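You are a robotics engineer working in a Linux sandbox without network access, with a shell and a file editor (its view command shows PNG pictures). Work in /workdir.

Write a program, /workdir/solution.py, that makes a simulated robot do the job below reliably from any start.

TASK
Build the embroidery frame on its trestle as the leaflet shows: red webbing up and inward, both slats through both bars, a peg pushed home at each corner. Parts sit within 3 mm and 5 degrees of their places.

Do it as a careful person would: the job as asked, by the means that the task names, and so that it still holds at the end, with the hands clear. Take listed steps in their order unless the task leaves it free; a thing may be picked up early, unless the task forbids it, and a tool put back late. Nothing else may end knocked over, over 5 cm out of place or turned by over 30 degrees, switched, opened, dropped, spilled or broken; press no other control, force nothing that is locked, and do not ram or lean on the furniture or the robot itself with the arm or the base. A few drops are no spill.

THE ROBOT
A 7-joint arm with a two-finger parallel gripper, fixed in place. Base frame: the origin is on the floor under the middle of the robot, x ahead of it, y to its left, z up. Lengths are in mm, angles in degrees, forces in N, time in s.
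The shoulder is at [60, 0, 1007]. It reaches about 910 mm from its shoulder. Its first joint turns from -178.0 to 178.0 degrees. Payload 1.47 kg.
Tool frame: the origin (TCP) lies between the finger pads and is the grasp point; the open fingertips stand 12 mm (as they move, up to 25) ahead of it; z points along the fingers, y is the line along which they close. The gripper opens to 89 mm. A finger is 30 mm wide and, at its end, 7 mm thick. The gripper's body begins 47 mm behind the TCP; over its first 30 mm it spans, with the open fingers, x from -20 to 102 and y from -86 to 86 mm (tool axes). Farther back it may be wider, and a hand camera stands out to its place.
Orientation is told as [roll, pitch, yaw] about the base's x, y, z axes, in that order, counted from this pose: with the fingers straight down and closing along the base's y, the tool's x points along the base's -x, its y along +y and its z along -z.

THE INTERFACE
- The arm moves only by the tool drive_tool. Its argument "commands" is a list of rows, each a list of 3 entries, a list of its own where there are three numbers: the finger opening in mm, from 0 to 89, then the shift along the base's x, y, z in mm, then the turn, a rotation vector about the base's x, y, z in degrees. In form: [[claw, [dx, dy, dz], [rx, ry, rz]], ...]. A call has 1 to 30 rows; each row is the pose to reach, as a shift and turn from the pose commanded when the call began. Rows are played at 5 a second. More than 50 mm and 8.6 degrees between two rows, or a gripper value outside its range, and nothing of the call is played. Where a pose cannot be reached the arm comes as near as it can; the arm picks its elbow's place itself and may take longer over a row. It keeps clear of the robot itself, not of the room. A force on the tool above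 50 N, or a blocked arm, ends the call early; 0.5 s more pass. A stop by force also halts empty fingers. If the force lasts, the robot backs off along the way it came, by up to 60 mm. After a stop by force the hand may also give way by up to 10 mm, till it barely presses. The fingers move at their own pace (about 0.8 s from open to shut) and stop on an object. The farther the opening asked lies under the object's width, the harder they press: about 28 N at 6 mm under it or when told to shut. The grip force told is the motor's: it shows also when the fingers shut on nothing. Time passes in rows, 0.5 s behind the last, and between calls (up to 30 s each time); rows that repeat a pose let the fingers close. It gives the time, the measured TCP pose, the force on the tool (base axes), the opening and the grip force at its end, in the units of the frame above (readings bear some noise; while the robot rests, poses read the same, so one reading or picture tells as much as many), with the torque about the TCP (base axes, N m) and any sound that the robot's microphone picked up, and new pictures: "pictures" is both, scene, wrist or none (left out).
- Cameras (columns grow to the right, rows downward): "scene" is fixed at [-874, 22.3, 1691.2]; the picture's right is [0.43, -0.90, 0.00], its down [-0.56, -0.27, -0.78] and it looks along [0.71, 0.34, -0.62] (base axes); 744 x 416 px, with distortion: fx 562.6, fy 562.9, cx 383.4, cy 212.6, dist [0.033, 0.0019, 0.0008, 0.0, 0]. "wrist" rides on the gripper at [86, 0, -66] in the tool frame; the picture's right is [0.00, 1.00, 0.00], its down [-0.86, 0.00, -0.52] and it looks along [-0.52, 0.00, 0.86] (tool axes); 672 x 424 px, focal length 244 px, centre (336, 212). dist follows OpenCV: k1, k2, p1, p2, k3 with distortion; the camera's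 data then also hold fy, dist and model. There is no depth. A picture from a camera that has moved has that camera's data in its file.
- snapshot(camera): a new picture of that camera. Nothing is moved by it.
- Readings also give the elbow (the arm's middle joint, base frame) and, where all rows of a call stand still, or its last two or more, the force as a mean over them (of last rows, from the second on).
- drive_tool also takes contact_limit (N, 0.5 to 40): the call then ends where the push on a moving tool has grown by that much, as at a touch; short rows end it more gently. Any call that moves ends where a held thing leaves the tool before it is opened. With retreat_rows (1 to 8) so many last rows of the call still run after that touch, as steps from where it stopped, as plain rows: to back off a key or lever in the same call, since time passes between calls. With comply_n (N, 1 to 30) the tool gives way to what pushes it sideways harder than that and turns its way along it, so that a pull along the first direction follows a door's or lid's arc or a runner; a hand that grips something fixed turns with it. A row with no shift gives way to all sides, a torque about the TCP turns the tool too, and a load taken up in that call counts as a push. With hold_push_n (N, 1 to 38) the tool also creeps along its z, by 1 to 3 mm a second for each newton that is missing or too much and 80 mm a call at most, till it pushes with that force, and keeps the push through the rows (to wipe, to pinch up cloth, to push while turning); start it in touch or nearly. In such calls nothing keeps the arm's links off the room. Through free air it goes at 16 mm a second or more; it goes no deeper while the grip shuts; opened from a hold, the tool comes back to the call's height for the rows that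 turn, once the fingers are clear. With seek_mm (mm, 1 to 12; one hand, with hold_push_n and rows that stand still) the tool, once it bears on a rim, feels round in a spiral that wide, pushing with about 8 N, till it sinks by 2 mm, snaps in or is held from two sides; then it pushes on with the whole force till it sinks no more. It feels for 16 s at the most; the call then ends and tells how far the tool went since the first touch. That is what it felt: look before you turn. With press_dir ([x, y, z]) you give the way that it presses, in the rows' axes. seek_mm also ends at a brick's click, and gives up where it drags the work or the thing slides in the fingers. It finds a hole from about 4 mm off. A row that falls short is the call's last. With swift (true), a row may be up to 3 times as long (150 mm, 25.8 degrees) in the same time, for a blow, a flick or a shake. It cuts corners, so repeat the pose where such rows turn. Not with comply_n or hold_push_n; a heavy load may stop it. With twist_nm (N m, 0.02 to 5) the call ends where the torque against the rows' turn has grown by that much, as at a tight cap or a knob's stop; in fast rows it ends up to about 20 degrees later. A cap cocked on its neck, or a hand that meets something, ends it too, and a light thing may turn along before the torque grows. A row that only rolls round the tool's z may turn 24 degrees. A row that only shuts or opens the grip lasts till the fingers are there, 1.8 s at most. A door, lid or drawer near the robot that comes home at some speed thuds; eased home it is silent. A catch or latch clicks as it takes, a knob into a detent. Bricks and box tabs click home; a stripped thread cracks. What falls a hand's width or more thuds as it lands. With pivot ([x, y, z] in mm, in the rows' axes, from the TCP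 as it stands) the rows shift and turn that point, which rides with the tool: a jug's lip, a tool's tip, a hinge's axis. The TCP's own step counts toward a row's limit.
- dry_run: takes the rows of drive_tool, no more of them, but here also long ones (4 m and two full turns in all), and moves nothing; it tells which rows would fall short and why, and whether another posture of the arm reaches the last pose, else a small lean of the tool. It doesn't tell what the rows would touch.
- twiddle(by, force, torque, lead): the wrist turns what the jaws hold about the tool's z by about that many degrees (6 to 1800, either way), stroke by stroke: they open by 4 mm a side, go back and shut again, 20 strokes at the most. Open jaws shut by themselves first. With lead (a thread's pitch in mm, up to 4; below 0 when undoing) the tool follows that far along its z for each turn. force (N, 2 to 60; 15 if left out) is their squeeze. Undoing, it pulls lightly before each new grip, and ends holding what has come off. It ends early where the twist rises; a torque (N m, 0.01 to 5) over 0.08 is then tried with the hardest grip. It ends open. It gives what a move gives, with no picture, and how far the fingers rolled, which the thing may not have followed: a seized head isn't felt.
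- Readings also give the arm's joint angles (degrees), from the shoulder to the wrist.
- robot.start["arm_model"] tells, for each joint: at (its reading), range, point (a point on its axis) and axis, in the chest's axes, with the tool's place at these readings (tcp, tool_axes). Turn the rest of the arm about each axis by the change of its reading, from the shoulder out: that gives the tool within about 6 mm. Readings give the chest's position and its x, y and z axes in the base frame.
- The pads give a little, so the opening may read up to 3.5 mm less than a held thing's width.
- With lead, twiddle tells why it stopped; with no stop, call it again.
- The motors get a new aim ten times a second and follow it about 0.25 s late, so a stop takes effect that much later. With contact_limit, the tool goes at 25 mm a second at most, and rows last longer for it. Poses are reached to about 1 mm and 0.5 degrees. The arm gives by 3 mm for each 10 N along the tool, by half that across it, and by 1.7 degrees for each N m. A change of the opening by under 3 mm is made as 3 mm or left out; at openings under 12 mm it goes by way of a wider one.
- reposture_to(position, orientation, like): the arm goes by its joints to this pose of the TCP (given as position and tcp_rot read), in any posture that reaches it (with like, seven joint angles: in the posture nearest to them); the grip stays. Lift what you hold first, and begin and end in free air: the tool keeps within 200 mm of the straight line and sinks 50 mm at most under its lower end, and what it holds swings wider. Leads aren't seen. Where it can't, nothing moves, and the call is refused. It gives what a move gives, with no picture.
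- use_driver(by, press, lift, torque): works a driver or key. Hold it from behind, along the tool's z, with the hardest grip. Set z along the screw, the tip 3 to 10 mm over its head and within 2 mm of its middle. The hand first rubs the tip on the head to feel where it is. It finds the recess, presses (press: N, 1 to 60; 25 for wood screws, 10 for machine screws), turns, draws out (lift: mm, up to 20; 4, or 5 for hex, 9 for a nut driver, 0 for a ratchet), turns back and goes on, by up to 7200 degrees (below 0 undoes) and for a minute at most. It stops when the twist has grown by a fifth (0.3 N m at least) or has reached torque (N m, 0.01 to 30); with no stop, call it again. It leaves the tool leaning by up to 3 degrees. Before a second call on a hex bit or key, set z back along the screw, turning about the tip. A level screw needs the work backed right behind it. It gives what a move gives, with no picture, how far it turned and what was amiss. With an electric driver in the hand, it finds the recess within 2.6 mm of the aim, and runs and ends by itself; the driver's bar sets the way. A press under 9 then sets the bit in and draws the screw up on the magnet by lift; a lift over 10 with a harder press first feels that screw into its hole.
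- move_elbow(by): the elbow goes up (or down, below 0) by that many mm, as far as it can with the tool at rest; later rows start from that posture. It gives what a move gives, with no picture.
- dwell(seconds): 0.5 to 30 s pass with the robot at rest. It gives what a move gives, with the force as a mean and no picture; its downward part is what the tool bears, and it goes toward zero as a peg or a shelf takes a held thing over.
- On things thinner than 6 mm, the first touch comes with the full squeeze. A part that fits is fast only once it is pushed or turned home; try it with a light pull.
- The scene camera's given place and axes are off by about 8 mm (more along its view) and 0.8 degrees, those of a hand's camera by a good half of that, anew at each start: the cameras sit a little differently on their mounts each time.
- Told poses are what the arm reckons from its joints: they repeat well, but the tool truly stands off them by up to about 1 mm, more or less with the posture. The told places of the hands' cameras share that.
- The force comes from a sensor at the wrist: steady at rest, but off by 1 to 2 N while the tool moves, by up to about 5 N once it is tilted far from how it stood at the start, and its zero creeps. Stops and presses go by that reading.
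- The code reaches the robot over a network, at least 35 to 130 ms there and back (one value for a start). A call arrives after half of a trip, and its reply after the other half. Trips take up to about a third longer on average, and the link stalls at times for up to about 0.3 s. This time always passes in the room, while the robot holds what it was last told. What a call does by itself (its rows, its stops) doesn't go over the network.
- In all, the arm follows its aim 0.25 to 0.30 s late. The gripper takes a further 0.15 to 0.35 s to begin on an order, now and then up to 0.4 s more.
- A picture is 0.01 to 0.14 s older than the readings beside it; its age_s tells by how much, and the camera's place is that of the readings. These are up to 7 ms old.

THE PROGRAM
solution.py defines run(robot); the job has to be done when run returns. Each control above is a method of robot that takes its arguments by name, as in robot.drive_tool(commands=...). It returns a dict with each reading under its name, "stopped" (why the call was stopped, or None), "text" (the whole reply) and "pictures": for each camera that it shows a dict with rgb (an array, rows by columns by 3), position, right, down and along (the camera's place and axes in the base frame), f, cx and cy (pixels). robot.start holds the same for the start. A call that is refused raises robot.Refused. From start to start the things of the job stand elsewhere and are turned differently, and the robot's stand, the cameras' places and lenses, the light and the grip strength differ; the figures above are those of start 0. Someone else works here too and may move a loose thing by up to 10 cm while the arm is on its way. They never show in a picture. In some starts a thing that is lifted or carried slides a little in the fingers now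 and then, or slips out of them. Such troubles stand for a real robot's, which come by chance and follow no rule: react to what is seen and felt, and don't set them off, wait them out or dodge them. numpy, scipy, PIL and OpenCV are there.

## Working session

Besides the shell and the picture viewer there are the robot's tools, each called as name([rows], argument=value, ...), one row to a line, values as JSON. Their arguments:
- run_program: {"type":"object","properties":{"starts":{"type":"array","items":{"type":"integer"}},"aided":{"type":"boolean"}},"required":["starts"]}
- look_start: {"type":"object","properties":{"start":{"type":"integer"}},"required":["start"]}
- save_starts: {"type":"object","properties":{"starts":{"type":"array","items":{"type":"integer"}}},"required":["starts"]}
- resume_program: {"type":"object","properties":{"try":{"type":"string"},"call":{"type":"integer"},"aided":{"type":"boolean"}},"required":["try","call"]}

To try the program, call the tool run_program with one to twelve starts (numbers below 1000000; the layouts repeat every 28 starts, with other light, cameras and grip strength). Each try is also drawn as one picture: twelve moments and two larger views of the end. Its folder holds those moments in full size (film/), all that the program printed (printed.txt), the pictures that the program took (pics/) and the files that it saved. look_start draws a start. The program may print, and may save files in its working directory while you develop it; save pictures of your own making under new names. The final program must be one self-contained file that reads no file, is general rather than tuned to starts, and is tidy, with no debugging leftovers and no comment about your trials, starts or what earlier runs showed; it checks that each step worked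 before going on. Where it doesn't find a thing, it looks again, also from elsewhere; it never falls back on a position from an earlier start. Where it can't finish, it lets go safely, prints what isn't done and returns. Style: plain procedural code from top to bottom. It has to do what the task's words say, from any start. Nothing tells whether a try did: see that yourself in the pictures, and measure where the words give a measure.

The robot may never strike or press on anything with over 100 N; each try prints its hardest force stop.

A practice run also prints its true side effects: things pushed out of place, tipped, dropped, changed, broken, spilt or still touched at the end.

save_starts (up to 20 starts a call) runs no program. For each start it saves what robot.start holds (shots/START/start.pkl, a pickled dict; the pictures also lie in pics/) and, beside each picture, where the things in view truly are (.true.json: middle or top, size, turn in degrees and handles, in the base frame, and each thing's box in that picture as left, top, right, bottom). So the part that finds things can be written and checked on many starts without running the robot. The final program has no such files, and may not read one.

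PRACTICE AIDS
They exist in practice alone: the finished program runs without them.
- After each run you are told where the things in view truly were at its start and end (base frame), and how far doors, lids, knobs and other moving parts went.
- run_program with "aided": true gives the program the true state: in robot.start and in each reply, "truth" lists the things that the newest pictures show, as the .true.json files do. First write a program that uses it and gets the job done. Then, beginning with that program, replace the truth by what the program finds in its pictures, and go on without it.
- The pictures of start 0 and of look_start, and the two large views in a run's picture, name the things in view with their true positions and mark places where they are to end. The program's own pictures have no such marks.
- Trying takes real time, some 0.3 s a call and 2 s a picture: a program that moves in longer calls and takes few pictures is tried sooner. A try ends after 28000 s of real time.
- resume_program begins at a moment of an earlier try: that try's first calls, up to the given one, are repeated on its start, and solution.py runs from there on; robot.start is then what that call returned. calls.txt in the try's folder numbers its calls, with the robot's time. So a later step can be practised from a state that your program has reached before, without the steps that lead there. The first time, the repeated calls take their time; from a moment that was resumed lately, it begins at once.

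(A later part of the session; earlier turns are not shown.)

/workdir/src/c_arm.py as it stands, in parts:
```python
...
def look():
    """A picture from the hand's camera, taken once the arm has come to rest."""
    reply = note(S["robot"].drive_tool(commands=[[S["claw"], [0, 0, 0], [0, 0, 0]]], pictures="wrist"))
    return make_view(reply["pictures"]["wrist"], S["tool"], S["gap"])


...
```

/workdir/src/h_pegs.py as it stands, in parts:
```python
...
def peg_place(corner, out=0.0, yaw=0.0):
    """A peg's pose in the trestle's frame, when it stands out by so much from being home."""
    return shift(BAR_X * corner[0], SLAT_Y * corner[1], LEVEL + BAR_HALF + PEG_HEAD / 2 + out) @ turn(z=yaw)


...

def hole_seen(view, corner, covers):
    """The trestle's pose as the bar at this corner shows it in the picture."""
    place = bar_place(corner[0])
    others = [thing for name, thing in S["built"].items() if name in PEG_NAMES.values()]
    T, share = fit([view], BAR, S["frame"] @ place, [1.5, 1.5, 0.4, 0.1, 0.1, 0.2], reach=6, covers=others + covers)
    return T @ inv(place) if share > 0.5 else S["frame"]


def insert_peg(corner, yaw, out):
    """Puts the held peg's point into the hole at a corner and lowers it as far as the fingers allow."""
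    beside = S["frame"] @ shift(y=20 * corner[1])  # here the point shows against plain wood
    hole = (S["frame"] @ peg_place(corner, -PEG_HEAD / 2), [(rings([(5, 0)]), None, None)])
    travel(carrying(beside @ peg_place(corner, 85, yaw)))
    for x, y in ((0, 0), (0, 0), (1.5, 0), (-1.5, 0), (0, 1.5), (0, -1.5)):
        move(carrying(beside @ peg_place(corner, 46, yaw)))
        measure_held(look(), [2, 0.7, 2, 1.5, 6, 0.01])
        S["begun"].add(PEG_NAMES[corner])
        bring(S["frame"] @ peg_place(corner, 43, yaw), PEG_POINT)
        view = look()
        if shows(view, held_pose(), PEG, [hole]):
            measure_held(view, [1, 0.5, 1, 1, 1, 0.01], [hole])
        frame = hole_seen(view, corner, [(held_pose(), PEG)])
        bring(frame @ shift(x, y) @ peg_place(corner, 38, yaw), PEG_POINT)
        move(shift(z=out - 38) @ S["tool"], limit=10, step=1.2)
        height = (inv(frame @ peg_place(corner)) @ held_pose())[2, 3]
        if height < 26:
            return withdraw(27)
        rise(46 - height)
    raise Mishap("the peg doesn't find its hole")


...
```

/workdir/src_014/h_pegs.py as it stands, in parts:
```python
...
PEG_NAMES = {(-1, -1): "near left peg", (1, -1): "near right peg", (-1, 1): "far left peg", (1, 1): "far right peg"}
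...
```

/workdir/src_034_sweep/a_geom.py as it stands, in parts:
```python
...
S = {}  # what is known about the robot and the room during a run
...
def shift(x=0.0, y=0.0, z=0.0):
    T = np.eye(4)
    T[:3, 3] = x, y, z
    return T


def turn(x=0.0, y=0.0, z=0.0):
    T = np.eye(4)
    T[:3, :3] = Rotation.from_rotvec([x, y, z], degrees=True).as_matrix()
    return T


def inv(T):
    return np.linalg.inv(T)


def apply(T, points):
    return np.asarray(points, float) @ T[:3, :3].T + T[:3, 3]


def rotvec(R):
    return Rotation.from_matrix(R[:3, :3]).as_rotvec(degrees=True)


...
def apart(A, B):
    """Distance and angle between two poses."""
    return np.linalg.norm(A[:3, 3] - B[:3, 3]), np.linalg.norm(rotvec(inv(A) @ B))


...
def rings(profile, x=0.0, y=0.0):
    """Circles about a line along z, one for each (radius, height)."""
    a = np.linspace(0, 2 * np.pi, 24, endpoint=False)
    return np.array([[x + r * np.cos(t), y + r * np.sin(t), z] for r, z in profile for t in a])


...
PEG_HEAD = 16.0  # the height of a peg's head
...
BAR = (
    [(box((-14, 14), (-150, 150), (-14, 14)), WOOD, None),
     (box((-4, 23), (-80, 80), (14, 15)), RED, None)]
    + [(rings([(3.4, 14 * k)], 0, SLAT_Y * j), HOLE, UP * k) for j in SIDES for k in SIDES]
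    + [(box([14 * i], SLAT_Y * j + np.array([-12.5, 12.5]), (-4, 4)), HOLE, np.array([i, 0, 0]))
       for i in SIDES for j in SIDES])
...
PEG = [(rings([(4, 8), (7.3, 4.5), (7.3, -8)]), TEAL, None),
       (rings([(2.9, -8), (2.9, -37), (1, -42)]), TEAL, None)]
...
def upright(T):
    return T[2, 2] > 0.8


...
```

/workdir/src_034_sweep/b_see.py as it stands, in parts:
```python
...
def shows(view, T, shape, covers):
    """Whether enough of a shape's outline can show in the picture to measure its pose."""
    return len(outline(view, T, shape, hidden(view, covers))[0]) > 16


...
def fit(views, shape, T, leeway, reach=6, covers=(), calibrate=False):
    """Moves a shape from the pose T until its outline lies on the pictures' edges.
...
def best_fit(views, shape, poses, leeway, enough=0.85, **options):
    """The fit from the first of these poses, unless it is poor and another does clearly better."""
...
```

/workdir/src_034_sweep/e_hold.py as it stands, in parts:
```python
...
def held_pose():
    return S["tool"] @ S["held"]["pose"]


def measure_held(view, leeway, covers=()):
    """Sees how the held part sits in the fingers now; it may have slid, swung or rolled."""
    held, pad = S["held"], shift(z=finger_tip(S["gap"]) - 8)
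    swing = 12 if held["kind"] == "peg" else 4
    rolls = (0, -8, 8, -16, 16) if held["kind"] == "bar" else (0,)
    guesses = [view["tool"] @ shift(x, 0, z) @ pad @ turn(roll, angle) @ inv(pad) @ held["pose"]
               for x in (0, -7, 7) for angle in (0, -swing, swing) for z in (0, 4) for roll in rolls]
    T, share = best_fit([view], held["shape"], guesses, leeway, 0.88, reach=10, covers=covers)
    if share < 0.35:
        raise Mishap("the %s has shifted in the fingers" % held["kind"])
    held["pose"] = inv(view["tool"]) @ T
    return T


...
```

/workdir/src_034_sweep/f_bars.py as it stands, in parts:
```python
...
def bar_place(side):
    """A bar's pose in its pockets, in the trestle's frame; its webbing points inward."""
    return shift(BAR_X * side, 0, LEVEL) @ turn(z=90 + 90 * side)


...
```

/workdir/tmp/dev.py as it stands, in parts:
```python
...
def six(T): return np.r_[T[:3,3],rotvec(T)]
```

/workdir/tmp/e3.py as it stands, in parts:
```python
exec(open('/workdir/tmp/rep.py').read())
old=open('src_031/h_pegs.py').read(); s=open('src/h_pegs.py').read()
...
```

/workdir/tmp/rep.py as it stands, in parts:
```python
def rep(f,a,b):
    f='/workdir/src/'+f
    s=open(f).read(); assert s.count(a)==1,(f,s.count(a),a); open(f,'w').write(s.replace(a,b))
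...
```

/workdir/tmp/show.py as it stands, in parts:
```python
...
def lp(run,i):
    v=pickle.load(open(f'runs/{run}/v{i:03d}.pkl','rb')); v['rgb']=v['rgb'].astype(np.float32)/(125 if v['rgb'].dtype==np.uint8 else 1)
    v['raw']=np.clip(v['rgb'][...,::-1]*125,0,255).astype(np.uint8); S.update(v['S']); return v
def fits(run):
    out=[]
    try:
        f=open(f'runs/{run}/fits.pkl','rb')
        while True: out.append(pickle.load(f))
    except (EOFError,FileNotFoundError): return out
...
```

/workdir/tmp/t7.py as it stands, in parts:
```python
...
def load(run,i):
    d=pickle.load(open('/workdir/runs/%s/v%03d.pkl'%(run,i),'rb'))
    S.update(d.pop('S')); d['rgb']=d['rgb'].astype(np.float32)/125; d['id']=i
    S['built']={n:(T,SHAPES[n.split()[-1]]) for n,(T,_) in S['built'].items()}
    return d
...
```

```bash
cd /workdir && cat > tmp/h2.py <<'E'
exec(open('/workdir/tmp/show.py').read().split("if __name__")[0])
D=pickle.load(open('tmp/held.pkl','rb'))
holds=[]
for o in D:
    if holds and holds[-1][0]['run']==o['run'] and np.allclose(holds[-1][0]['frm'],o['frm']): holds[-1].append(o)
    else: holds.append([o])
print(len(holds),'holds; lengths',np.bincount([len(h) for h in holds]))
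def err(v,T,t):
    c=apply(T,[0,0,-17]); e=c-np.array(t['centre']); return v['tool'][:3,:3].T@e, np.degrees(np.arccos(min(1,T[2,2])))-t['tilt']
rows=[]
for h in holds:
    o=h[0]; v=lp(o['run'],o['id']); P=v['tool']@o['pose']
    T,sh=fit([v],PEG,P,[2,.7,2,1.5,6,.01],reach=10)
    S['held']=dict(S['held'],pose=o['pose'].copy(),shape=PEG); S['gap']=v['gap']
    try: M=measure_held(v,[2,.7,2,1.5,6,.01])
    except Mishap: M=P
    e0,e1,e2=[err(v,X,o['truth']) for X in (P,T,M)]
    rows.append(np.r_[e0[0],e0[1],e1[0],e1[1],e2[0],e2[1],sh,o['truth']['tilt']])
    if np.linalg.norm(e0[0])>3 or np.linalg.norm(e2[0])>2.5 or apart(T,M)[0]>.01 or len(h)>2 or o['truth']['tilt']>4:
        print(o['run'],o['id'],len(h),'prior',e0[0].round(1),'%.0f'%e0[1],'fit',e1[0].round(1),'%.0f'%e1[1],'sh %.2f'%sh,'final',e2[0].round(1),'%.0f'%e2[1],'tt',o['truth']['tilt'])
rows=np.array(rows); print('median',np.median(rows,0)); print('mad',np.median(abs(rows-np.median(rows,0)),0)); print(np.percentile(rows[:,12],[0,2,5,10,25,50]))
E
python3 tmp/h2.py
```

```text
173 holds; lengths [  0   9 159   1   1   0   1   0   2]
023_start28 79 4 prior [-1.4  0.1 -0.1] 0 fit [-0.8 -0.3  0.3] 1 sh 1.00 final [-0.8 -0.3  0.3] 1 tt 0
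026_start33 45 2 prior [-1.4  0.3  0.9] 0 fit [-0.9  0.1  1.4] 0 sh 0.80 final [-0.8  0.   1.4] 1 tt 0
026_start36 62 2 prior [ 0.5 -0.3  0.1] 0 fit [ 1.7 -0.7  0.9] 1 sh 0.81 final [ 0.4 -0.7  2.3] 2 tt 0
027_start43 75 2 prior [ 0.8 -0.3 -0.1] 0 fit [ 0.9 -0.1  0. ] 0 sh 0.88 final [-1.1 -0.2  2.1] 1 tt 0
030_start27 65 8 prior [-1.2 -1.6  4.6] -6 fit [-2.5  0.5  3.1] -3 sh 0.75 final [-5.9  0.6  5.8] -2 tt 6
030_start27 80 2 prior [-0.6  1.  -0.2] -3 fit [ 0.1 -0.1  0.8] -2 sh 0.78 final [-2.7  0.7 -1.4] 16 tt 3
031_start55 79 2 prior [ 2.2  0.4 -2.5] 0 fit [ 1.2  0.8 -2.7] 1 sh 1.00 final [ 1.2  0.8 -2.7] 1 tt 0
031_start72 80 2 prior [-0.4  0.1  0.6] 0 fit [-0.   0.3  0.9] 1 sh 0.77 final [-2.   0.4  2.9] 2 tt 0
031_start74 65 2 prior [-1.2 -0.6 -5. ] -1 fit [ 2.6 -0.4 -1.6] 0 sh 0.77 final [ 0.7 -0.5  0.5] -1 tt 1
031_start83 81 8 prior [5.1 0.3 3.6] -21 fit [2.5 0.2 2.2] -19 sh 0.52 final [-5.8 -0.   5.2] -5 tt 21
035_start77 53 2 prior [-0.2 -0.2 -5.3] -2 fit [ 3.2  0.4 -2.7] -1 sh 1.00 final [ 3.2  0.4 -2.7] -1 tt 2
035_start84 45 3 prior [-1.1  0.3 -3.6] -1 fit [ 1.5  0.1 -1.5] 0 sh 0.78 final [ 1.5  0.1 -1.5] 0 tt 1
035_start84 63 6 prior [-0.5 -0.1  0.1] 0 fit [0.3 0.2 0.5] 1 sh 0.90 final [0.3 0.2 0.5] 1 tt 0
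035_start88 49 2 prior [ 1.2 -0.9  1.6] 0 fit [ 1.7 -0.4  1.9] 0 sh 0.96 final [ 1.7 -0.4  1.9] 0 tt 0
035_start88 60 2 prior [ 2.1 -1.   1.2] 0 fit [ 2.  -0.1  1.6] 1 sh 1.00 final [ 2.  -0.1  1.6] 1 tt 0
median [-0.29  0.03 -0.05  0.06  0.33  0.01  0.33  0.34  0.32  0.01  0.33  0.39  1.    0.  ]
mad [0.51 0.28 0.37 0.26 0.46 0.37 0.4  0.5  0.45 0.37 0.4  0.49 0.   0.  ]
[0.52 0.77 0.8  0.88 0.96 1.  ]
```

```bash
cd /workdir && grep -n "measure_held" src/*.py && cat > tmp/h3.py <<'E'
exec(open('/workdir/tmp/show.py').read().split("if __name__")[0])
D=pickle.load(open('tmp/held.pkl','rb'))
for o in D:
    if (o['run'],o['id']) in [('031_start74',65),('035_start77',53),('035_start84',45),('031_start55',79),('035_start88',60),('035_start88',49)]:
        print(o['run'],o['id'],'from upright',upright(o['frm']),'pose in tool',six(o['pose']).round(1),'from z',o['frm'][2,3].round(1))
# slides of bars and slats: first fit in a view while held
for run in sorted(os.listdir('runs')):
    if not os.path.exists(f'runs/{run}/fits.pkl') or run<'022': continue
    F=fits(run); seen=set()
    for ids,name,T0,T,lee,k,m in F:
        if name in('bar','slat') and k.get('reach')==10 and len(ids)==1 and (ids[0],name) not in seen:
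            seen.add((ids[0],name))
            try: v=pickle.load(open(f'runs/{run}/v{ids[0]:03d}.pkl','rb'))
            except FileNotFoundError: continue
            h=v['S'].get('held')
            if h and h['kind']==name and apart(v['tool']@h['pose'],T0)[0]<.01:
                d=v['tool'][:3,:3].T@(T[:3,3]-T0[:3,3]); r=v['tool'][:3,:3].T@rotvec(T@inv(T0))
                if np.linalg.norm(d)>2.5: print(run,ids[0],name,d.round(1),r.round(1))
E
python3 tmp/h3.py | head -60
```

```text
src/e_hold.py:73:def measure_held(view, leeway, covers=()):
src/f_bars.py:53:    measure_held(look(), leeway)
src/f_bars.py:57:        T = measure_held(view, leeway)
src/g_slats.py:68:        T = measure_held(view, [3, 0.5, 1.5, 1, 1.5, 0.4], covers=bars[::way][:mouth > 0])
src/g_slats.py:95:    measure_held(look(), [3, 0.5, 1.5, 1, 1.5, 0.4])
src/g_slats.py:129:        measure_held(look(), [2, 0.5, 1, 1, 1, 0.4], bars)
src/g_slats.py:138:    T = measure_held(view, [2, 0.5, 1, 1, 1, 0.4], bars)
src/h_pegs.py:229:        measure_held(look(), [2, 0.7, 2, 1.5, 6, 0.01])
src/h_pegs.py:234:            measure_held(view, [1, 0.5, 1, 1, 1, 0.01], [hole])
031_start55 79 from upright True pose in tool [   0.4    0.    18.7    0.  -160.     0.2] from z 782.1
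031_start74 65 from upright False pose in tool [  4.4   0.   20.7  -0.  107.8   0. ] from z 748.1
035_start77 53 from upright False pose in tool [  4.9   0.   20.8   0.  107.7  -0. ] from z 747.6
035_start84 45 from upright False pose in tool [  4.9   0.   20.5  -0.  108.1   0. ] from z 747.2
035_start88 49 from upright False pose in tool [  0.3   0.   20.2  -0.  100.1   0. ] from z 748.1
035_start88 60 from upright False pose in tool [  4.4   0.   20.9  -0.  107.4  -0. ] from z 748.1
023_start42 33 slat [-0.3  0.8  2.4] [0.  0.1 0.1]
025_start31 22 slat [-0. -0.  3.] [-0.   0.2  0.2]
026_start30 34 slat [-1.  -0.5  3.3] [-0.1 -0.2 -0.3]
027_start47 107 slat [-0.6 -0.1  5.8] [-0.1  0.9 -0. ]
027_start47 118 slat [-0.1  0.9  9.3] [ 0.1  2.1 -0.2]
028_start44 22 slat [-0.6  0.3  4.3] [ 0.   0.1 -0.1]
028_start47 13 bar [-0.1  2.   1.9] [-4.6 -0.4 -0.1]
028_start57 26 slat [0.3 1.2 3.3] [0.2 1.2 0.1]
030_start27 22 slat [0.  0.4 5.3] [ 0.1  0.7 -0.1]
034_start59 30 slat [-0.3  0.2  3.3] [-0.1 -0.2 -0.2]
034_start59 45 slat [-1.6 -0.3  6.8] [-0.1  2.6 -0. ]
035_start75 10 bar [-0.4  0.9  2.9] [-2.6 -0.5  0.1]
```

```bash
cd /workdir && cat > tmp/h4.py <<'E'
exec(open('/workdir/tmp/show.py').read().split("if __name__")[0])
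D=pickle.load(open('tmp/held.pkl','rb'))
holds=[]
for o in D:
    if holds and holds[-1][0]['run']==o['run'] and np.allclose(holds[-1][0]['frm'],o['frm']): holds[-1].append(o)
    else: holds.append([o])
def err(v,T,t):
    c=apply(T,[0,0,-17]); e=c-np.array(t['centre']); return v['tool'][:3,:3].T@e, np.degrees(np.arccos(min(1,T[2,2])))-t['tilt']
V={'iso':lambda f:[2,.7,2,1.5,6,.01],
   'an3':lambda f:[*(.7+3*abs(f[2,:3])),1.5,3,.01],
   'an3s2':lambda f:[*(.7+3*abs(f[2,:3])),1.5,2,.01],
   'an.4':lambda f:[*(.4+3*abs(f[2,:3])),1.5,2,.01],
   'an.4s6':lambda f:[*(.4+3*abs(f[2,:3])),1.5,6,.01],
   'an.3':lambda f:[*(.3+2*abs(f[2,:3])),1,1.5,.01]}
R={k:[] for k in V}; names=[]
for h in holds:
    o=h[0]; v=lp(o['run'],o['id']); P=v['tool']@o['pose']; names.append((o['run'],o['id'],upright(o['frm'])))
    for k,f in V.items():
        T,sh=fit([v],PEG,P,f(o['frm']),reach=10); e,a=err(v,T,o['truth']); R[k].append(np.r_[e,a,sh])
for k in V:
    r=np.array(R[k]); n=np.linalg.norm(r[:,:3],axis=1)
    print(k,'median',np.median(r,0).round(2),'norm pct',np.percentile(n,[50,75,90,95,98]).round(1),'share',np.percentile(r[:,4],[0,2,5,10]).round(2))
for i,nm in enumerate(names):
    if max(np.linalg.norm(R[k][i][:3]) for k in V)>2.6: print(nm,*[R[k][i][[0,2,3,4]].round(1) for k in ('iso','an3','an.4','an.3')])
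E
python3 tmp/h4.py
```

```text
iso median [0.33 0.01 0.33 0.34 1.  ] norm pct [1.  1.4 1.8 2.2 3.1] share [0.52 0.77 0.8  0.88]
an3 median [0.02 0.01 0.64 0.39 1.  ] norm pct [1.  1.5 2.1 2.4 2.8] share [0.47 0.77 0.8  0.89]
an3s2 median [ 0.02 -0.02  0.62  0.36  1.  ] norm pct [1.  1.5 2.  2.4 2.7] share [0.37 0.77 0.8  0.89]
an.4 median [-0.01  0.02  0.62  0.41  1.  ] norm pct [1.  1.4 2.  2.4 2.7] share [0.37 0.72 0.79 0.86]
an.4s6 median [-0.01  0.02  0.65  0.47  0.97] norm pct [1.  1.5 2.1 2.4 2.7] share [0.47 0.72 0.8  0.89]
an.3 median [ 0.   -0.03  0.57  0.26  1.  ] norm pct [1.  1.4 2.  2.4 2.8] share [0.33 0.49 0.74 0.85]
('023_start32', 54, np.False_) [0.4 1.8 0.5 0.8] [-0.5  2.8  0.8  0.8] [-0.5  2.8  0.7  0.8] [-0.5  2.7  0.5  0.7]
('025_start35', 63, np.False_) [ 0.2  2.  -0.2  1. ] [-0.4  2.5 -0.   1. ] [-0.4  2.5 -0.3  1. ] [-0.5  2.4 -0.6  1. ]
('030_start27', 65, np.True_) [-2.5  3.1 -2.8  0.8] [-1.8  2.3 -3.1  0.7] [-1.5  1.8 -3.   0.8] [-1.1  2.4 -5.8  0.3]
('031_start55', 79, np.True_) [ 1.2 -2.7  1.3  1. ] [ 1.4 -2.8  1.1  1. ] [ 1.4 -2.9  0.9  1. ] [ 1.6 -3.1  0.7  1. ]
('031_start74', 65, np.False_) [ 2.6 -1.6  0.3  0.8] [ 0.7  0.5 -0.7  0.9] [ 0.7  0.6 -0.7  0.9] [ 0.6  0.4 -0.5  0.9]
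('031_start83', 81, np.True_) [  2.5   2.2 -18.6   0.5] [  4.    1.2 -19.7   0.5] [  4.7   1.3 -20.2   0.4] [  4.7   1.4 -20.5   0.4]
('035_start77', 53, np.False_) [ 3.2 -2.7 -0.9  1. ] [ 1.5 -0.8 -0.3  1. ] [ 1.4 -0.7 -0.4  1. ] [ 1.3 -0.8 -0.8  1. ]
('035_start88', 49, np.False_) [1.7 1.9 0.4 1. ] [1.4 2.3 0.4 0.9] [1.4 2.4 0.8 0.9] [1.4 2.4 0.7 0.9]
('035_start88', 60, np.False_) [2.  1.6 0.9 1. ] [2.1 1.6 0.9 1. ] [2.1 1.5 1.4 0.9] [2.1 1.5 1.2 0.9]
```

```bash
cd /workdir && cp -r src src_035 && cat > tmp/e1.py <<'E'
exec(open('/workdir/tmp/rep.py').read())
rep('e_hold.py','''    swing = 12 if held["kind"] == "peg" else 4
    rolls = (0, -8, 8, -16, 16) if held["kind"] == "bar" else (0,)
    guesses = [view["tool"] @ shift(x, 0, z) @ pad @ turn(roll, angle) @ inv(pad) @ held["pose"]
               for x in (0, -7, 7) for angle in (0, -swing, swing) for z in (0, 4) for roll in rolls]
    T, share = best_fit([view], held["shape"], guesses, leeway, 0.88, reach=10, covers=covers)
''','''    enough, slides, swings, rolls = {"bar": (0.88, (0, -7, 7), (0, -4, 4), (0, -8, 8, -16, 16)),
                                     "slat": (0.88, (0, -7, 7), (0, -4, 4), (0,)),
                                     "peg": (0.65, (0,), (0, -10, 10, -20, 20), (0,))}[held["kind"]]
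    guesses = [view["tool"] @ shift(x, 0, z) @ pad @ turn(roll, swing) @ inv(pad) @ held["pose"]
               for x, swing, z, roll in itertools.product(slides, swings, (0, 4), rolls)]
    T, share = best_fit([view], held["shape"], guesses, leeway, enough, reach=10, covers=covers)
''')
E
python3 tmp/e1.py && cat > tmp/h5.py <<'E'
exec(open('/workdir/tmp/show.py').read().split("if __name__")[0])
D=pickle.load(open('tmp/held.pkl','rb'))
holds=[]
for o in D:
    if holds and holds[-1][0]['run']==o['run'] and np.allclose(holds[-1][0]['frm'],o['frm']): holds[-1].append(o)
    else: holds.append([o])
def err(v,T,t):
    c=apply(T,[0,0,-17]); e=c-np.array(t['centre']); return v['tool'][:3,:3].T@e, np.degrees(np.arccos(min(1,T[2,2])))-t['tilt']
N=[]
for h in holds:
    pose=h[0]['pose'].copy()
    for o in h:
        if not o['first']: continue
        v=lp(o['run'],o['id']); S['held']=dict(S['held'],pose=pose,shape=PEG); S['gap']=v['gap']
        lee=[*.5+3*abs(o['frm'][2,:3]),1.5,4,.01]
        sh=fit([v],PEG,v['tool']@pose,lee,reach=10)[1]
        try: M=measure_held(v,lee)
        except Mishap: print('MISHAP'); continue
        pose=S['held']['pose']; e,a=err(v,M,o['truth']); N.append(np.linalg.norm(e))
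        if N[-1]>2.6 or len(h)>2 or sh<.7: print(o['run'],o['id'],e.round(1),'%.0f'%a,'sh %.2f'%sh,'tilt',o['truth']['tilt'])
print(np.percentile(N,[50,75,90,95,98]))
E
python3 tmp/h5.py
```

```text
023_start28 79 [-1.1 -0.2  0.7] 1 sh 1.00 tilt 0
023_start28 81 [-0.4 -0.2  1.3] -1 sh 0.58 tilt 13
023_start32 54 [-0.5 -0.2  2.8] 1 sh 0.79 tilt 0
025_start35 63 [-0.4 -0.5  2.6] -0 sh 0.96 tilt 1
030_start27 65 [-1.8  0.5  2. ] -3 sh 0.75 tilt 6
030_start27 67 [-1.4  0.7  1.9] -1 sh 0.88 tilt 5
030_start27 69 [-1.9  0.4  1.3] -1 sh 0.84 tilt 6
030_start27 71 [-2.2  0.5  1.6] -1 sh 0.88 tilt 6
031_start55 79 [ 1.4  0.8 -2.9] 1 sh 1.00 tilt 0
031_start83 81 [-1.1  0.2  0.6] -1 sh 0.50 tilt 21
031_start83 83 [-1.8 -0.4  1.6] -1 sh 1.00 tilt 4
031_start83 85 [-1.9  0.5  0.8] -1 sh 1.00 tilt 4
031_start83 87 [-2.1 -0.   0.9] -1 sh 1.00 tilt 3
035_start84 45 [0.2 0.1 0.2] -0 sh 0.78 tilt 1
035_start84 47 [-0.3  1.3  0.1] 0 sh 1.00 tilt 17
035_start84 63 [-0.2  0.2  1.4] 2 sh 0.97 tilt 0
035_start84 65 [-0.4  0.3  0.8] -1 sh 0.79 tilt 13
035_start84 67 [-0.9  1.   1.1] -1 sh 0.91 tilt 3
035_start88 49 [ 1.4 -0.5  2.3] 1 sh 0.96 tilt 0
035_start88 60 [ 2.1 -0.3  1.5] 1 sh 0.92 tilt 0
[1.08 1.53 2.16 2.44 2.74]
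```

```bash
cd /workdir && cat > tmp/e2.py <<'E'
exec(open('/workdir/tmp/rep.py').read())
rep('h_pegs.py','''    hole = (S["frame"] @ peg_place(corner, -PEG_HEAD / 2), [(rings([(5, 0)]), None, None)])
''','''    leeway = [*0.5 + 3 * abs(S["held"]["from"][2, :3]), 1.5, 4, 0.01]  # it slides mostly the way it was lifted
''')
rep('h_pegs.py','''        measure_held(look(), [2, 0.7, 2, 1.5, 6, 0.01])
''','''        measure_held(look(), leeway)
''')
rep('h_pegs.py','''        view = look()
        if shows(view, held_pose(), PEG, [hole]):
            measure_held(view, [1, 0.5, 1, 1, 1, 0.01], [hole])
        frame = hole_seen(view, corner, [(held_pose(), PEG)])
''','''        frame = hole_seen(look(), corner)
''')
rep('h_pegs.py','''def hole_seen(view, corner, covers):
    """The trestle's pose as the bar at this corner shows it in the picture."""
    place = bar_place(corner[0])
    others = [thing for name, thing in S["built"].items() if name in PEG_NAMES.values()]
    T, share = fit([view], BAR, S["frame"] @ place, [1.5, 1.5, 0.4, 0.1, 0.1, 0.2], reach=6, covers=others + covers)
''','''def hole_seen(view, corner):
    """The trestle's pose as the bar at this corner shows it in the picture."""
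    place = bar_place(corner[0])
    pegs = [(held_pose(), PEG)] + [thing for name, thing in S["built"].items() if name in PEG_NAMES.values()]
    T, share = fit([view], BAR, S["frame"] @ place, [1.5, 1.5, 0.4, 0.1, 0.1, 0.2], reach=6, covers=pegs)
''')
E
python3 tmp/e2.py && echo '{}' > tmp/pre.json && cat tmp/drops.json && ls tmp/resume.txt; ./mk.sh; cat src/d_find.py src/f_bars.py src/g_slats.py
```

```text
{}
1811 solution.py


# ---------------------------------------------------------------- looking round

TRESTLE_PATTERN = [
    ("dark", 25, [((-132, 132), (128 * j, 158 * j), 1) for j in SIDES]
     + [((-132, 132), (165 * j, 185 * j), -0.5) for j in SIDES]),
    ("dark", 8, [((48 * i, 72 * i), (-128, 128), 1) for i in SIDES] + [((-40, 40), (-110, 110), -0.5)])]
# For each kind of part: its pattern, the angles to try, and the heights at which its middle may lie.
PATTERNS = {
    "bar": ([("pale", 28, [((-14, 14), (-150, 150), 1), ((-3, 14), (-80, 80), -1)]
              + [((-14, 14), (155 * j, 175 * j), -1) for j in SIDES]),
             ("red", 29, [((-3, 23), (-80, 80), 1)])], np.arange(0, 360, 3), [14]),
    "slat": ([("pale", 15, [((-150, 150), (-12, 12), 1)]
               + [((-150, 150), (17 * j, 29 * j), -0.7) for j in SIDES])], np.arange(0, 180, 3), [15.5, 3.5]),
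    "block": ([("dark", 25, [((-25, 25), (-90, 90), 1)]
                + [((42 * i, 55 * i), (-90, 90), -1) for i in SIDES])], np.arange(0, 180, 5), [15])}
ANY_PART_PATTERN = [("part", 20, [((-150, 150), (-11, 11), 1)]
                     + [((-150, 150), (24 * j, 36 * j), -0.3) for j in SIDES]
                     + [((165 * i, 190 * i), (-11, 11), -1) for i in SIDES])]
# Places of the camera over the trestle's frame from which all of the table is seen.
LOOKOUTS = [(30, -90, 480), (330, -60, 380), (-250, -60, 400), (440, 20, 300), (0, -170, 280), (0, 70, 330),
            (250, 80, 300)]


def tool_pose(point, yaw, tilt=0.0):
    """The tool at a point, with its camera toward the heading yaw and raised by tilt."""
    return shift(*point) @ turn(z=yaw - 180) @ turn(y=tilt) @ DOWN


def bearing(point):
    return heading(point[:3] - S["arm"]["point"][0])


def look_from(eye, yaw=None):
    """Takes a picture downward from this point, or from as near to it as the arm gets."""
    yaw = bearing(eye) if yaw is None else yaw
    room, own, plans = obstacles(), hand(S["gap"]), []
    for tilt, aside, (out, left) in itertools.product(
            (31, 20, 8), (0, -30, 30, -60, 60), ((0, 0), (-60, 0), (60, 0), (-130, 0), (0, -90), (60, -170))):
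        T = tool_pose(eye + apply(turn(z=bearing(eye)), [out, left, 0]), yaw + aside, tilt) @ shift(*-S["lens"])
        free = clearance(T @ own, room)
        fault = (31 - tilt) / 10 + abs(aside) / 40 + np.hypot(out, left) / 12 + max(0, 60 - free) / 10
        plans += [(fault, [T], T)] if free > 20 else []
    for _ in range(5):
        T = easiest(plans)[1]
        if T is None:
            break
        if try_travel(T):
            return look()
        plans = [plan for plan in plans if apart(plan[2], T)[0] > 55]
    raise Mishap("the camera can't get to its viewpoint")


def find_leaflet(view):
    """The leaflet, standing on its lower edge and leaning back."""
    paper = cv2.morphologyEx(colours(view)["paper"].astype(np.uint8), cv2.MORPH_OPEN, np.ones((3, 3)))
    paper = cv2.morphologyEx(paper, cv2.MORPH_CLOSE, np.ones((7, 7)))
    v, u = np.indices(paper.shape).reshape(2, -1)
    place = apply(inv(S["frame"]), on_plane(view, np.c_[u, v], S["frame"][2, 3])).reshape(*paper.shape, 3)
    paper[(place[..., 1] < 100) | (abs(place[..., 0]) > 550)] = 0
    patches = cv2.findContours(paper, cv2.RETR_EXTERNAL, cv2.CHAIN_APPROX_SIMPLE)[0]
    for patch in sorted(patches, key=cv2.contourArea)[-1:]:
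        u, v = cv2.approxPolyDP(cv2.convexHull(patch), 8, True)[:, 0].T
        corners = place[v, u]
        for a, b in sorted(zip(corners, np.roll(corners, 1, 0)), key=lambda edge: edge[0][1] + edge[1][1]):
            if 360 < np.linalg.norm(a - b) < 460 and abs(a - b)[0] > abs(a - b)[1]:
                return S["frame"] @ shift(*(a + b) / 2) @ turn(z=(heading(a - b) + 90) % 180 - 90) @ turn(x=-26)
    return None


def find_trestle():
    """Finds the trestle and the leaflet, and learns how the camera sits on the hand."""
    shoulder = S["arm"]["point"][0]
    table = shoulder[2] - 267  # a first guess: level with the robot's foot
    S["frame"], S["mount"] = shift(z=table), np.eye(4)
    S["fixed"] = [(np.eye(4), BODY), (S["frame"], TABLE)]
    scene = make_view(S["robot"].start["pictures"]["scene"])
    v, u = np.nonzero(colours(scene)["red"] | colours(scene)["pale"])
    points = on_plane(scene, np.c_[u, v], table + 20)
    points = points[np.linalg.norm(points - shoulder, axis=1) < 900]
    toward = bearing(np.median(points, axis=0) if len(points) else S["tool"][:3, 3])
    for aside in (0, 35, -35, -75, 70):
        ahead = shift(shoulder[0], shoulder[1], table) @ turn(z=np.clip(toward + aside, -60, 110) - 90)
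        views = [look_from(apply(ahead, [0, 450, 480]))]
        score, T = search(views[0], ahead @ shift(y=530), (400, 300), TRESTLE_PATTERN,
                          np.arange(-90, 90, 3), cell=5)[0]
        T, share = fit(views, TRESTLE, T, [10, 10, 20, 0.1, 0.1, 3], reach=10)
        if score > 0.6 and share > 0.5:
            break
    else:
        raise Mishap("the trestle is nowhere to be seen")
    S["frame"] = T = T @ turn(z=180 if apply(inv(T), shoulder)[1] > 0 else 0)
    yaw = heading(T[:3, 0])
    views.append(look_from(apply(T, LOOKOUTS[0]), yaw + 90))
    leaflet = find_leaflet(views[-1])
    # A leaflet that isn't made out is given all the room behind the trestle.
    leaflets = [T @ shift(x, 160) @ turn(x=-26) for x in (-100, 60)] if leaflet is None else [leaflet]
    S["fixed"] = [(np.eye(4), BODY), (T, TABLE), (T, TRESTLE)] + [(pose, LEAFLET) for pose in leaflets]
    set_claw(0)
    for point, side in (((-10, -10, 170), 180), ((10, -10, 150), 0), ((0, 0, 110), 90)):
        travel(S["frame"] @ tool_pose(point, side))
        views.append(look())
        T, share = fit(views, TRESTLE, T, [10, 10, 15, 0.02, 0.02, 3], reach=16, calibrate=True)
        S["frame"] = T
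    # A light touch between the rails tells the table's height.
    move(T @ tool_pose((0, 0, finger_tip(0) + 12), 90))
    views.append(look())
    if move(shift(z=-30) @ S["tool"], limit=3, step=1.5):
        raise Mishap("the table isn't where it seems to be")
    T = shift(z=S["tool"][2, 3] - finger_tip(0) - T[2, 3]) @ T
    rise(110)
    T, share = fit(views, TRESTLE, T, [3, 3, 0.02, 0.02, 0.02, 1], reach=10, calibrate=True)
    if share < 0.6:
        raise Mishap("the trestle's place isn't certain")
    S["frame"] = T
    S["fixed"][1:3] = [(T, TABLE), (T, TRESTLE)]
    S["found"] = True


def find_parts(view, kind):
    """The loose bars, slats or blocks that a picture shows lying flat, the right way up."""
    layers, angles, heights = PATTERNS[kind]
    taken = S["fixed"][3:] + list(S["built"].values()) + (S["fixed"][2:3] if kind == "block" else [])
    # Once a grasp has failed, a doubtful match is left to a closer look.
    found, enough = [], 0.45 if kind == "block" else 0.7 if S["failed"] else 0.58
    for score, T in search(view, S["frame"] @ shift(x=60), (560, 280), layers, angles, 3, 4.0, taken):
        if score < 0.55:
            break
        guesses = [T @ shift(z=z) for z in heights]
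        T, share = best_fit([view], SHAPES[kind], guesses, [8, 8, 1, 0.3, 0.3, 3], 0.95, reach=6)
        if share > enough:
            found.append(T)
    return found


def webbing_seen(views, T):
    """How well the pictures bear out the webbing of a bar with pose T."""
    spots = box((-2, 4, 10, 16, 21), np.linspace(-72, 72, 10), [14.5])
    return sum(confirmed(view, "red", T, spots)[~behind(spots, (inv(T) @ camera(view))[:3, 3], BAR[0][0])].sum()
               for view in views)


def find_fallen(view, kind):
    """A bar or slat that lies askew, rolled over or on other things; it is looked at from two sides."""
    table = S["frame"][2, 3]
    known = S["fixed"][3:] + list(S["built"].values()) + [
        (T, SHAPES[other]) for other in ("bar", "slat") for T in S["loose"][other]]
    for score, T in search(view, S["frame"] @ shift(x=60), (560, 280), ANY_PART_PATTERN,
                           np.arange(0, 180, 3), 2, 4.0, known):
        if score < 0.4:
            break
        views = [look_from(apply(T, [0, 110 * side, 310])) for side in SIDES]
        middles = [on_plane(view, project(view, T, [[along, 0, 20]]), table + z)[0]
                   for along in (0, -22, 22) for z in (15, 40, 65)]
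        guesses = [shift(*middle) @ turn(z=heading(T[:3, 0])) for middle in middles]
        if kind == "slat":
            guesses = [P @ turn(x=roll) for roll in (0, -40, 40) for P in guesses]
            T, share = best_fit(views, SLAT, guesses, [15, 10, 15, 10, 8, 3], reach=16, covers=known)
            # Pictures tell little of a slat's roll, so it counts as level unless they speak against that.
            level = T @ turn(x=heading([T[2, 2], -T[2, 1]]))
            level = fit(views, SLAT, level, [3, 3, 3, 0.05, 2, 1], reach=4, covers=known)
            T, share = level if level[1] > share - 0.04 else (T, share)
        else:
            guesses, leeway = [P @ turn(z=90) for P in guesses], [10, 15, 15, 8, 12, 3]
            T, _ = best_fit(views, BAR[:1], guesses, leeway, reach=16, covers=known)
            T = max((T @ turn(y=roll) @ turn(z=end) for roll in (0, 90, 180, 270) for end in (0, 180)),
                    key=lambda P: webbing_seen(views, P))
            T, share = fit(views, BAR, T, leeway, covers=known)
            share *= share > 0.85 or webbing_seen(views, T) > 3
        if share > 0.55:
            return [T]
    return []


def peg_leeway(T):
    """How far a resting peg may be off, in its own frame."""
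    return [3, 3, 1, 2, 2, 0.01] if upright(T) else [3, 0.4, 3, 1.5, 10, 0.01]


def peg_poses(heads, pitch):
    """Poses of a peg with its head at one of these points, pointing all ways; a pitch of -90 stands it up."""
    turns = [turn(z=yaw) @ turn(x=90 + pitch) for yaw in range(0, 360, 8)]
    return np.concatenate([shift(*head) @ np.array(turns) for head in heads])


def likeliest_peg(views, poses):
    """Of these poses, the one in which the pictures best bear out a peg."""
    spots = np.vstack([np.outer(np.linspace(-38, 4, 15), UP), box((-4, 4), (-4, 4), (-4, 3))])
    spots = np.array([apply(T, spots) for T in poses])
    return poses[sum(confirmed(view, "teal", np.eye(4), spots).sum(1) for view in views).argmax()]


def find_pegs(view):
    """The loose pegs that a picture shows, lying or standing in a hole, the clearest first."""
    placed = [thing for name, thing in S["built"].items() if name in PEG_NAMES.values()]
    teal = colours(view)["teal"] & (hidden(view, S["fixed"][3:] + placed) == 0)
    teal, found = cv2.morphologyEx(teal.astype(np.uint8), cv2.MORPH_CLOSE, np.ones((3, 3))), []
    holes = [apply(T, [0, y, 32]) for T in S["loose"]["block"] for y in (-67.5, -22.5, 22.5, 67.5)]
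    for _ in range(12):
        depth = cv2.GaussianBlur(cv2.distanceTransform(teal, cv2.DIST_L2, 5), (0, 0), 1)
        pixel = np.array(np.unravel_index(depth.argmax(), depth.shape)[::-1])
        head = on_plane(view, pixel[None], S["frame"][2, 3] + 7.5)[0]
        scale = view["f"] / apply(inv(camera(view)), head)[2]
        if depth.max() < max(0.9, 2.5 * scale):
            break
        standing = [hole for hole in holes if np.linalg.norm(project(view, np.eye(4), hole) - pixel) < 9 * scale]
        T = shift(*standing[0]) if standing else likeliest_peg([view], peg_poses([head], 0))
        x, y, _ = apply(inv(S["frame"]), head)
        if depth.max() < 14 * scale and abs(x) < 650 and -215 < y < 400:
            found.append(fit([view], PEG, T, peg_leeway(T), reach=4))
        teal[hidden(view, [(T, PEG)]) > 0] = 0
        cv2.circle(teal, pixel.tolist(), int(1.5 * depth.max()) + 2, 0, -1)
    return [T for T, share in sorted(found, key=lambda result: -result[1]) if share > 0.3]


def missing():
    """The parts that are not in their places yet, in the leaflet's order."""
    return [name for names in (BAR_NAMES, SLAT_NAMES, PEG_NAMES) for name in names.values() if name not in S["built"]]


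def mark_built(name, place, shape):
    S["built"][name] = (S["frame"] @ place, shape)
    S["begun"].discard(name)


def add_loose(kind, poses):
    """Notes these parts, unless they are known already."""
    for T in poses:
        long = {"bar": 1, "slat": 0, "peg": 2}[kind]
        if all(np.linalg.norm(np.delete((inv(old) @ T)[:3, 3], long)) > 12 or apart(old, T)[0] > 40
               for old in S["loose"][kind]):
            S["loose"][kind].append(T)


def survey(kind):
    """Looks over the table, from one place after another, till the loose parts of this kind are found."""
    loose = S["loose"]
    loose.update(bar=[], slat=[], peg=[])
    wanted = {other: sum(name.endswith(other) for name in missing()) for other in ("bar", "slat")}
    set_claw(89)
    for eye in LOOKOUTS[kind == "peg":] + LOOKOUTS[:kind == "peg"]:
        view = look_from(apply(S["frame"], eye), heading(S["frame"][:3, 1]))
        loose["block"] = find_parts(view, "block")[:1] or loose["block"]
        add_loose("peg", find_pegs(view))
        for other in wanted:
            if len(loose[other]) < wanted[other]:
                add_loose(other, find_parts(view, other))
        if len(loose[kind]) < wanted.get(kind, 0):
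            add_loose(kind, find_fallen(view, kind))
        if len(loose[kind]) >= wanted.get(kind, 1):
            break
    if not loose[kind]:
        raise Mishap("no loose %s is to be seen" % kind)
    return loose[kind]


# ---------------------------------------------------------------- the bars

def bar_place(side):
    """A bar's pose in its pockets, in the trestle's frame; its webbing points inward."""
    return shift(BAR_X * side, 0, LEVEL) @ turn(z=90 + 90 * side)


def bar_roll(P):
    """By how many degrees the face that lies on top is turned from the webbing's face."""
    return max((0, 90, 180, -90), key=lambda roll: (P @ turn(y=roll))[2, 2])


def plan_bar(bars):
    """Which bar goes to which side, and how it is gripped: from above, near its middle.

    A bar that isn't the right way up, or can't get to its pockets, has no side.
    """
    plans = []
    free = [side for side in SIDES if BAR_NAMES[side] not in S["built"]]
    for P in bars:
        room, roll = obstacles(but=P), bar_roll(P)
        middle, width = {0: (4.5, 37), 90: (-0.5, 29), 180: (0, 28), -90: (0.5, 29)}[roll]
        for along, yaw, tilt, spare in itertools.product((0, -25, 25, -50, 50), (90, -90), (0, -15, 15), (17, 8)):
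            grasp = (turn(y=roll) @ tool_pose((middle, along, BAR_HALF), yaw, tilt)
                     @ shift(z=11 + abs(tilt) / 5 - finger_tip(width)))
            fault = (crowding(P @ grasp, width + spare, room, 3) + tried_before(P @ grasp) - urgency(P)
                     + abs(along) / 25 + abs(tilt) / 15 + (17 - spare) / 12)
            hover = shift(z=HOVER) @ P @ grasp
            plans.append((fault + 12, [hover], (P, grasp, width + spare, width, None)))
            for side in free if roll == 0 else []:
                goal = S["frame"] @ bar_place(side)
                blocked = 50 * (clearance(blocks([(shift(z=12) @ goal, BAR)]), room) < 0)
                plans.append((fault + blocked + apart(P, goal)[1] / 180 + crowding(goal @ grasp, 54, room, 4),
                              [hover, goal @ grasp], (P, grasp, width + spare, width, side)))
    plan = easiest(plans)[1]
    if plan is None:
        raise Mishap("no bar is within reach")
    return plan


def turn_bar_up(roll):
    """Lays the held bar down tipped past its edge, so that it drops onto the next face, toward upright."""
    tipped = [(0, turn(y=np.sign(roll) * 53 - roll), 0)] if roll else []
    lay_aside(tipped + [(15, turn(y=-roll), 0)])


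def seat_bar(side):
    """Lowers the held bar into its two pockets."""
    leeway = [1, 3, 2, 2, 4, 0.4]
    travel(carrying(shift(z=75) @ S["frame"] @ bar_place(side)))
    measure_held(look(), leeway)
    bring(shift(z=22) @ S["frame"] @ bar_place(side))
    for x, y in ((0, 0), (0, 0), (1.2, 0), (-1.2, 0), (0, 1.2), (0, -1.2)):
        view = look()
        T = measure_held(view, leeway)
        goal = frame_seen(view, [(T, BAR)]) @ bar_place(side)
        bring(goal @ shift(x, y, 14))
        move(shift(z=-16) @ S["tool"], limit=7, step=2)
        if (inv(goal) @ held_pose())[2, 3] < 3.5:
            return
        rise(12)
    raise Mishap("the bar doesn't sink into its pockets")


def out_of_place(view, name, goal, shape):
    """How far any corner of a bar or slat is from where it should be, as the picture shows it."""
    others = [thing for other, thing in S["built"].items() if other != name]
    goal = frame_seen(view, [(goal, shape)]) @ inv(S["frame"]) @ goal
    T, share = fit([view], shape, goal, [1.5, 1.5, 1, 0.4, 0.4, 0.3], reach=4, covers=others)
    return abs(apply(inv(goal) @ T, shape[0][0]) - shape[0][0]).max() if share > 0.55 else np.inf


def lay_bar():
    """Takes a bar to its pockets; one that has rolled over is first turned toward upright."""
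    P, grasp, gap, width, side = plan_bar(survey("bar"))
    pick("bar", P, grasp, gap, width, [5, 5, 2, 1, 1, 2])
    rise(100)
    if side is None:
        return turn_bar_up(bar_roll(P))
    seat_bar(side)
    withdraw(54)
    view = look_from(apply(S["frame"], [40 * side, -20, 260]), heading(S["frame"][:3, 1]))
    if out_of_place(view, BAR_NAMES[side], S["frame"] @ bar_place(side), BAR) > 2.5:
        raise Mishap("the %s doesn't sit in its pockets" % BAR_NAMES[side])
    mark_built(BAR_NAMES[side], bar_place(side), BAR)


# ---------------------------------------------------------------- the slats

SLAT_TIP = (150, 0, 0)


def slat_place(row, way):
    """A slat's pose in the finished frame; its x runs the way it is pushed, to the right if way is 1."""
    return shift(0, SLAT_Y * row, LEVEL) @ turn(z=90 - 90 * way)


def slat_grasp(along, tilt=0, depth=7.5):
    """The tool on a slat's edges, with the camera looking toward the leading tip."""
    T = tool_pose((along, 0, 0), 180, tilt) @ shift(x=15 * np.sign(tilt) * min(1, abs(tilt) / 25))
    return T @ shift(z=(-depth - apply(T, fingers(24)[0][0])[:, 2].min()) / T[2, 2])


def plan_slat(slats, row):
    """Which slat is taken, by which end it leads, how it is gripped, and from which side it goes in.

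    A slat that has to be laid down and gripped anew has no side.
    """
    plans = []
    for P, end in itertools.product(slats, (0, 180)):
        room, P = obstacles(but=P), P @ turn(z=end)
        starts = {way: S["frame"] @ slat_place(row, way) @ shift(x=-286) for way in SIDES}
        starts = {way: T for way, T in starts.items() if clearance(blocks([(T, SLAT)]), room) > 4}
        for along, tilt, depth in itertools.product((-10, 10, 30, -40, -70), (0, 10, 20, -10, -20), (7.5, 3.2)):
            grasp = slat_grasp(along, tilt, depth)
            fault = (crowding(P @ grasp, 34, room, 2) + tried_before(P @ grasp) - urgency(P)
                     + abs(along + 10) / 15 + abs(tilt) / 7 + (7.5 - depth) / 2)
            hover = shift(z=HOVER) @ P @ grasp
            plans.append((fault + 18, [hover], (P, grasp, None)))
            for way, start in starts.items() if along > -50 else []:
                plans.append((fault + crowding(start @ grasp, 24, room, 8) + 1.5 * (way < 0),
                              [hover, start @ shift(-4, 0, 65) @ grasp], (P, grasp, way)))
    plan = easiest(plans)[1]
    if plan is None:
        raise Mishap("no slat is within reach")
    return plan


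def slat_position(goal):
    """How far along its line the held slat is from its place."""
    return (inv(goal) @ held_pose())[0, 3]


def slide(goal, until, step=4.0):
    """Pushes the held slat along its line. Tells whether it went."""
    return move(shift(*goal[:3, 0] * (until - slat_position(goal))) @ S["tool"], limit=6, step=step)


def draw_out():
    """Pulls the held slat's end out of a mortise, if it has been left hanging in one."""
    T = held_pose()
    for end in SIDES:
        (x, y, z), middle = apply(inv(S["frame"]) @ T, [[150 * end, 0, 0], [0, 0, 0]])
        if abs(x) < 128 and abs(middle[0]) > 180 and abs(abs(y) - SLAT_Y) < 10 and abs(z - LEVEL) < 10:
            move(shift(*T[:3, 0] * end * (abs(x) - 138)) @ S["tool"], limit=8, step=4)


def enter_mortise(row, way, mouth):
    """Puts the held slat's tip into the mortise whose mouth lies this far along its line."""
    before, bars = mouth - 157, [S["built"][name] for name in BAR_NAMES.values()]
    for y, z in ((0, 0), (0, 0), (0, 1.8), (0, -1.8), (2.5, 0), (-2.5, 0), (0, 3.5), (0, -3.5)):
        view = look()
        T = measure_held(view, [3, 0.5, 1.5, 1, 1.5, 0.4], covers=bars[::way][:mouth > 0])
        goal = frame_seen(view, [(T, SLAT)]) @ slat_place(row, way)
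        bring(goal @ shift(before, y, z), SLAT_TIP)
        if slide(goal, before + 20, step=1.5):
            return goal
        slide(goal, before - 2)
    raise Mishap("the slat doesn't find its mortise")


def let_slat_go():
    """Takes the hand away from the slat, and gives the slat's pose."""
    T = held_pose()
    withdraw(34)
    return T


def begin_slat(row):
    """Takes a slat and pushes it through the first bar. Gives its pose, or None if it was only laid aside."""
    P, grasp, way = plan_slat(survey("slat"), row)
    pick("slat", P, grasp, 34, 24, [5, 5, 2, 1, 1, 2])
    draw_out()
    rise(90)
    if way is None:
        lay_aside([(0, np.eye(4), 0)])
        return None
    goal = S["frame"] @ slat_place(row, way)
    travel(carrying(goal @ shift(-290, 0, 65)))
    measure_held(look(), [3, 0.5, 1.5, 1, 1.5, 0.4])
    bring(goal @ shift(x=-286))
    goal = enter_mortise(row, way, -BAR_X - BAR_HALF)
    S["held"]["from"] = None
    S["begun"].add(SLAT_NAMES[row])
    front = max(apply(inv(S["held"]["pose"]), corners)[:, 0].max() for corners, _, _ in fingers(24)[:4])
    if not slide(goal, -BAR_X - BAR_HALF - 4 - front):
        raise Mishap("the slat sticks in the first bar")
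    return let_slat_go()


def find_threaded(row):
    """The pose of the slat that reaches through a bar in this row, or None if there is none."""
    bars, line = [S["built"][name] for name in BAR_NAMES.values()], S["frame"] @ slat_place(row, 1)
    set_claw(89)
    view = look_from(apply(line, [0, -60 * row, 250]), heading(line[:3, 1]))
    pattern = [("part", 3.5, [((-150, 150), (-11, 11), 1)] + [((152 * i, 190 * i), (-11, 11), -1) for i in SIDES])]
    T = search(view, line, (230, 9), pattern, [-2, 0, 2], covers=bars)[0][1]
    T, share = best_fit([view], SLAT, [T @ shift(x) for x in (0, -10, 10, -20, 20)], [8, 2, 2, 0.5, 2, 1],
                        reach=6, covers=bars)
    at, aside, height = (inv(line) @ T)[:3, 3]
    if share < 0.55 or abs(at) > 200 or abs(aside) > 8 or abs(height) > 12:
        return None
    return T @ turn(z=180 * (at > 0))


def push_on(row, way, T):
    """Takes the threaded slat between the bars and pushes it on, as far as the fingers have room."""
    goal, bars = S["frame"] @ slat_place(row, way), [S["built"][name] for name in BAR_NAMES.values()]
    at = (inv(goal) @ T)[0, 3]
    along = np.clip(at / 2, -67, 67) - at
    pick("slat", T, slat_grasp(along), 34, 24, [2, 1, 1, 0.3, 1, 0.7])
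    S["held"]["from"], until = None, min(0, 69 - along)
    if at < -48:
        measure_held(look(), [2, 0.5, 1, 1, 1, 0.4], bars)
        if not move(carrying(goal @ shift(x=min(until, max(at, -63)))), limit=8, step=4):
            raise Mishap("the slat sticks in the first bar")
        if until < -42:
            return let_slat_go()
        enter_mortise(row, way, BAR_X - BAR_HALF)
    if not slide(goal, until):
        raise Mishap("the slat sticks in the bars")
    view = look()
    T = measure_held(view, [2, 0.5, 1, 1, 1, 0.4], bars)
    goal = frame_seen(view, [(T, SLAT)]) @ slat_place(row, way)
    if abs(slat_position(goal) - until) > 0.6:
        slide(goal, until, step=1)
    return let_slat_go()


def thread_slat(row):
    """Pushes a slat through both bars, till its outer holes lie under theirs."""
    T = find_threaded(row) if SLAT_NAMES[row] in S["begun"] else None
    if T is None:
        S["begun"].discard(SLAT_NAMES[row])
        T = begin_slat(row)
    if T is None:
        return
    way = 1 if T[:3, 0] @ S["frame"][:3, 0] > 0 else -1
    for _ in range(4):
        T = push_on(row, way, T)
        view = look()
        T, share = fit([view], SLAT, T, [4, 1, 1, 0.5, 1, 0.7], reach=10, covers=list(S["built"].values()))
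        off = (inv(frame_seen(view, [(T, SLAT)]) @ slat_place(row, way)) @ T)[:3, 3]
        if share > 0.6 and abs(off[0]) < 1.2 and abs(off).max() < 2.5:
            return mark_built(SLAT_NAMES[row], slat_place(row, 1), SLAT)
    raise Mishap("the %s isn't in its place" % SLAT_NAMES[row])ls: cannot access 'tmp/resume.txt': No such file or directory
```

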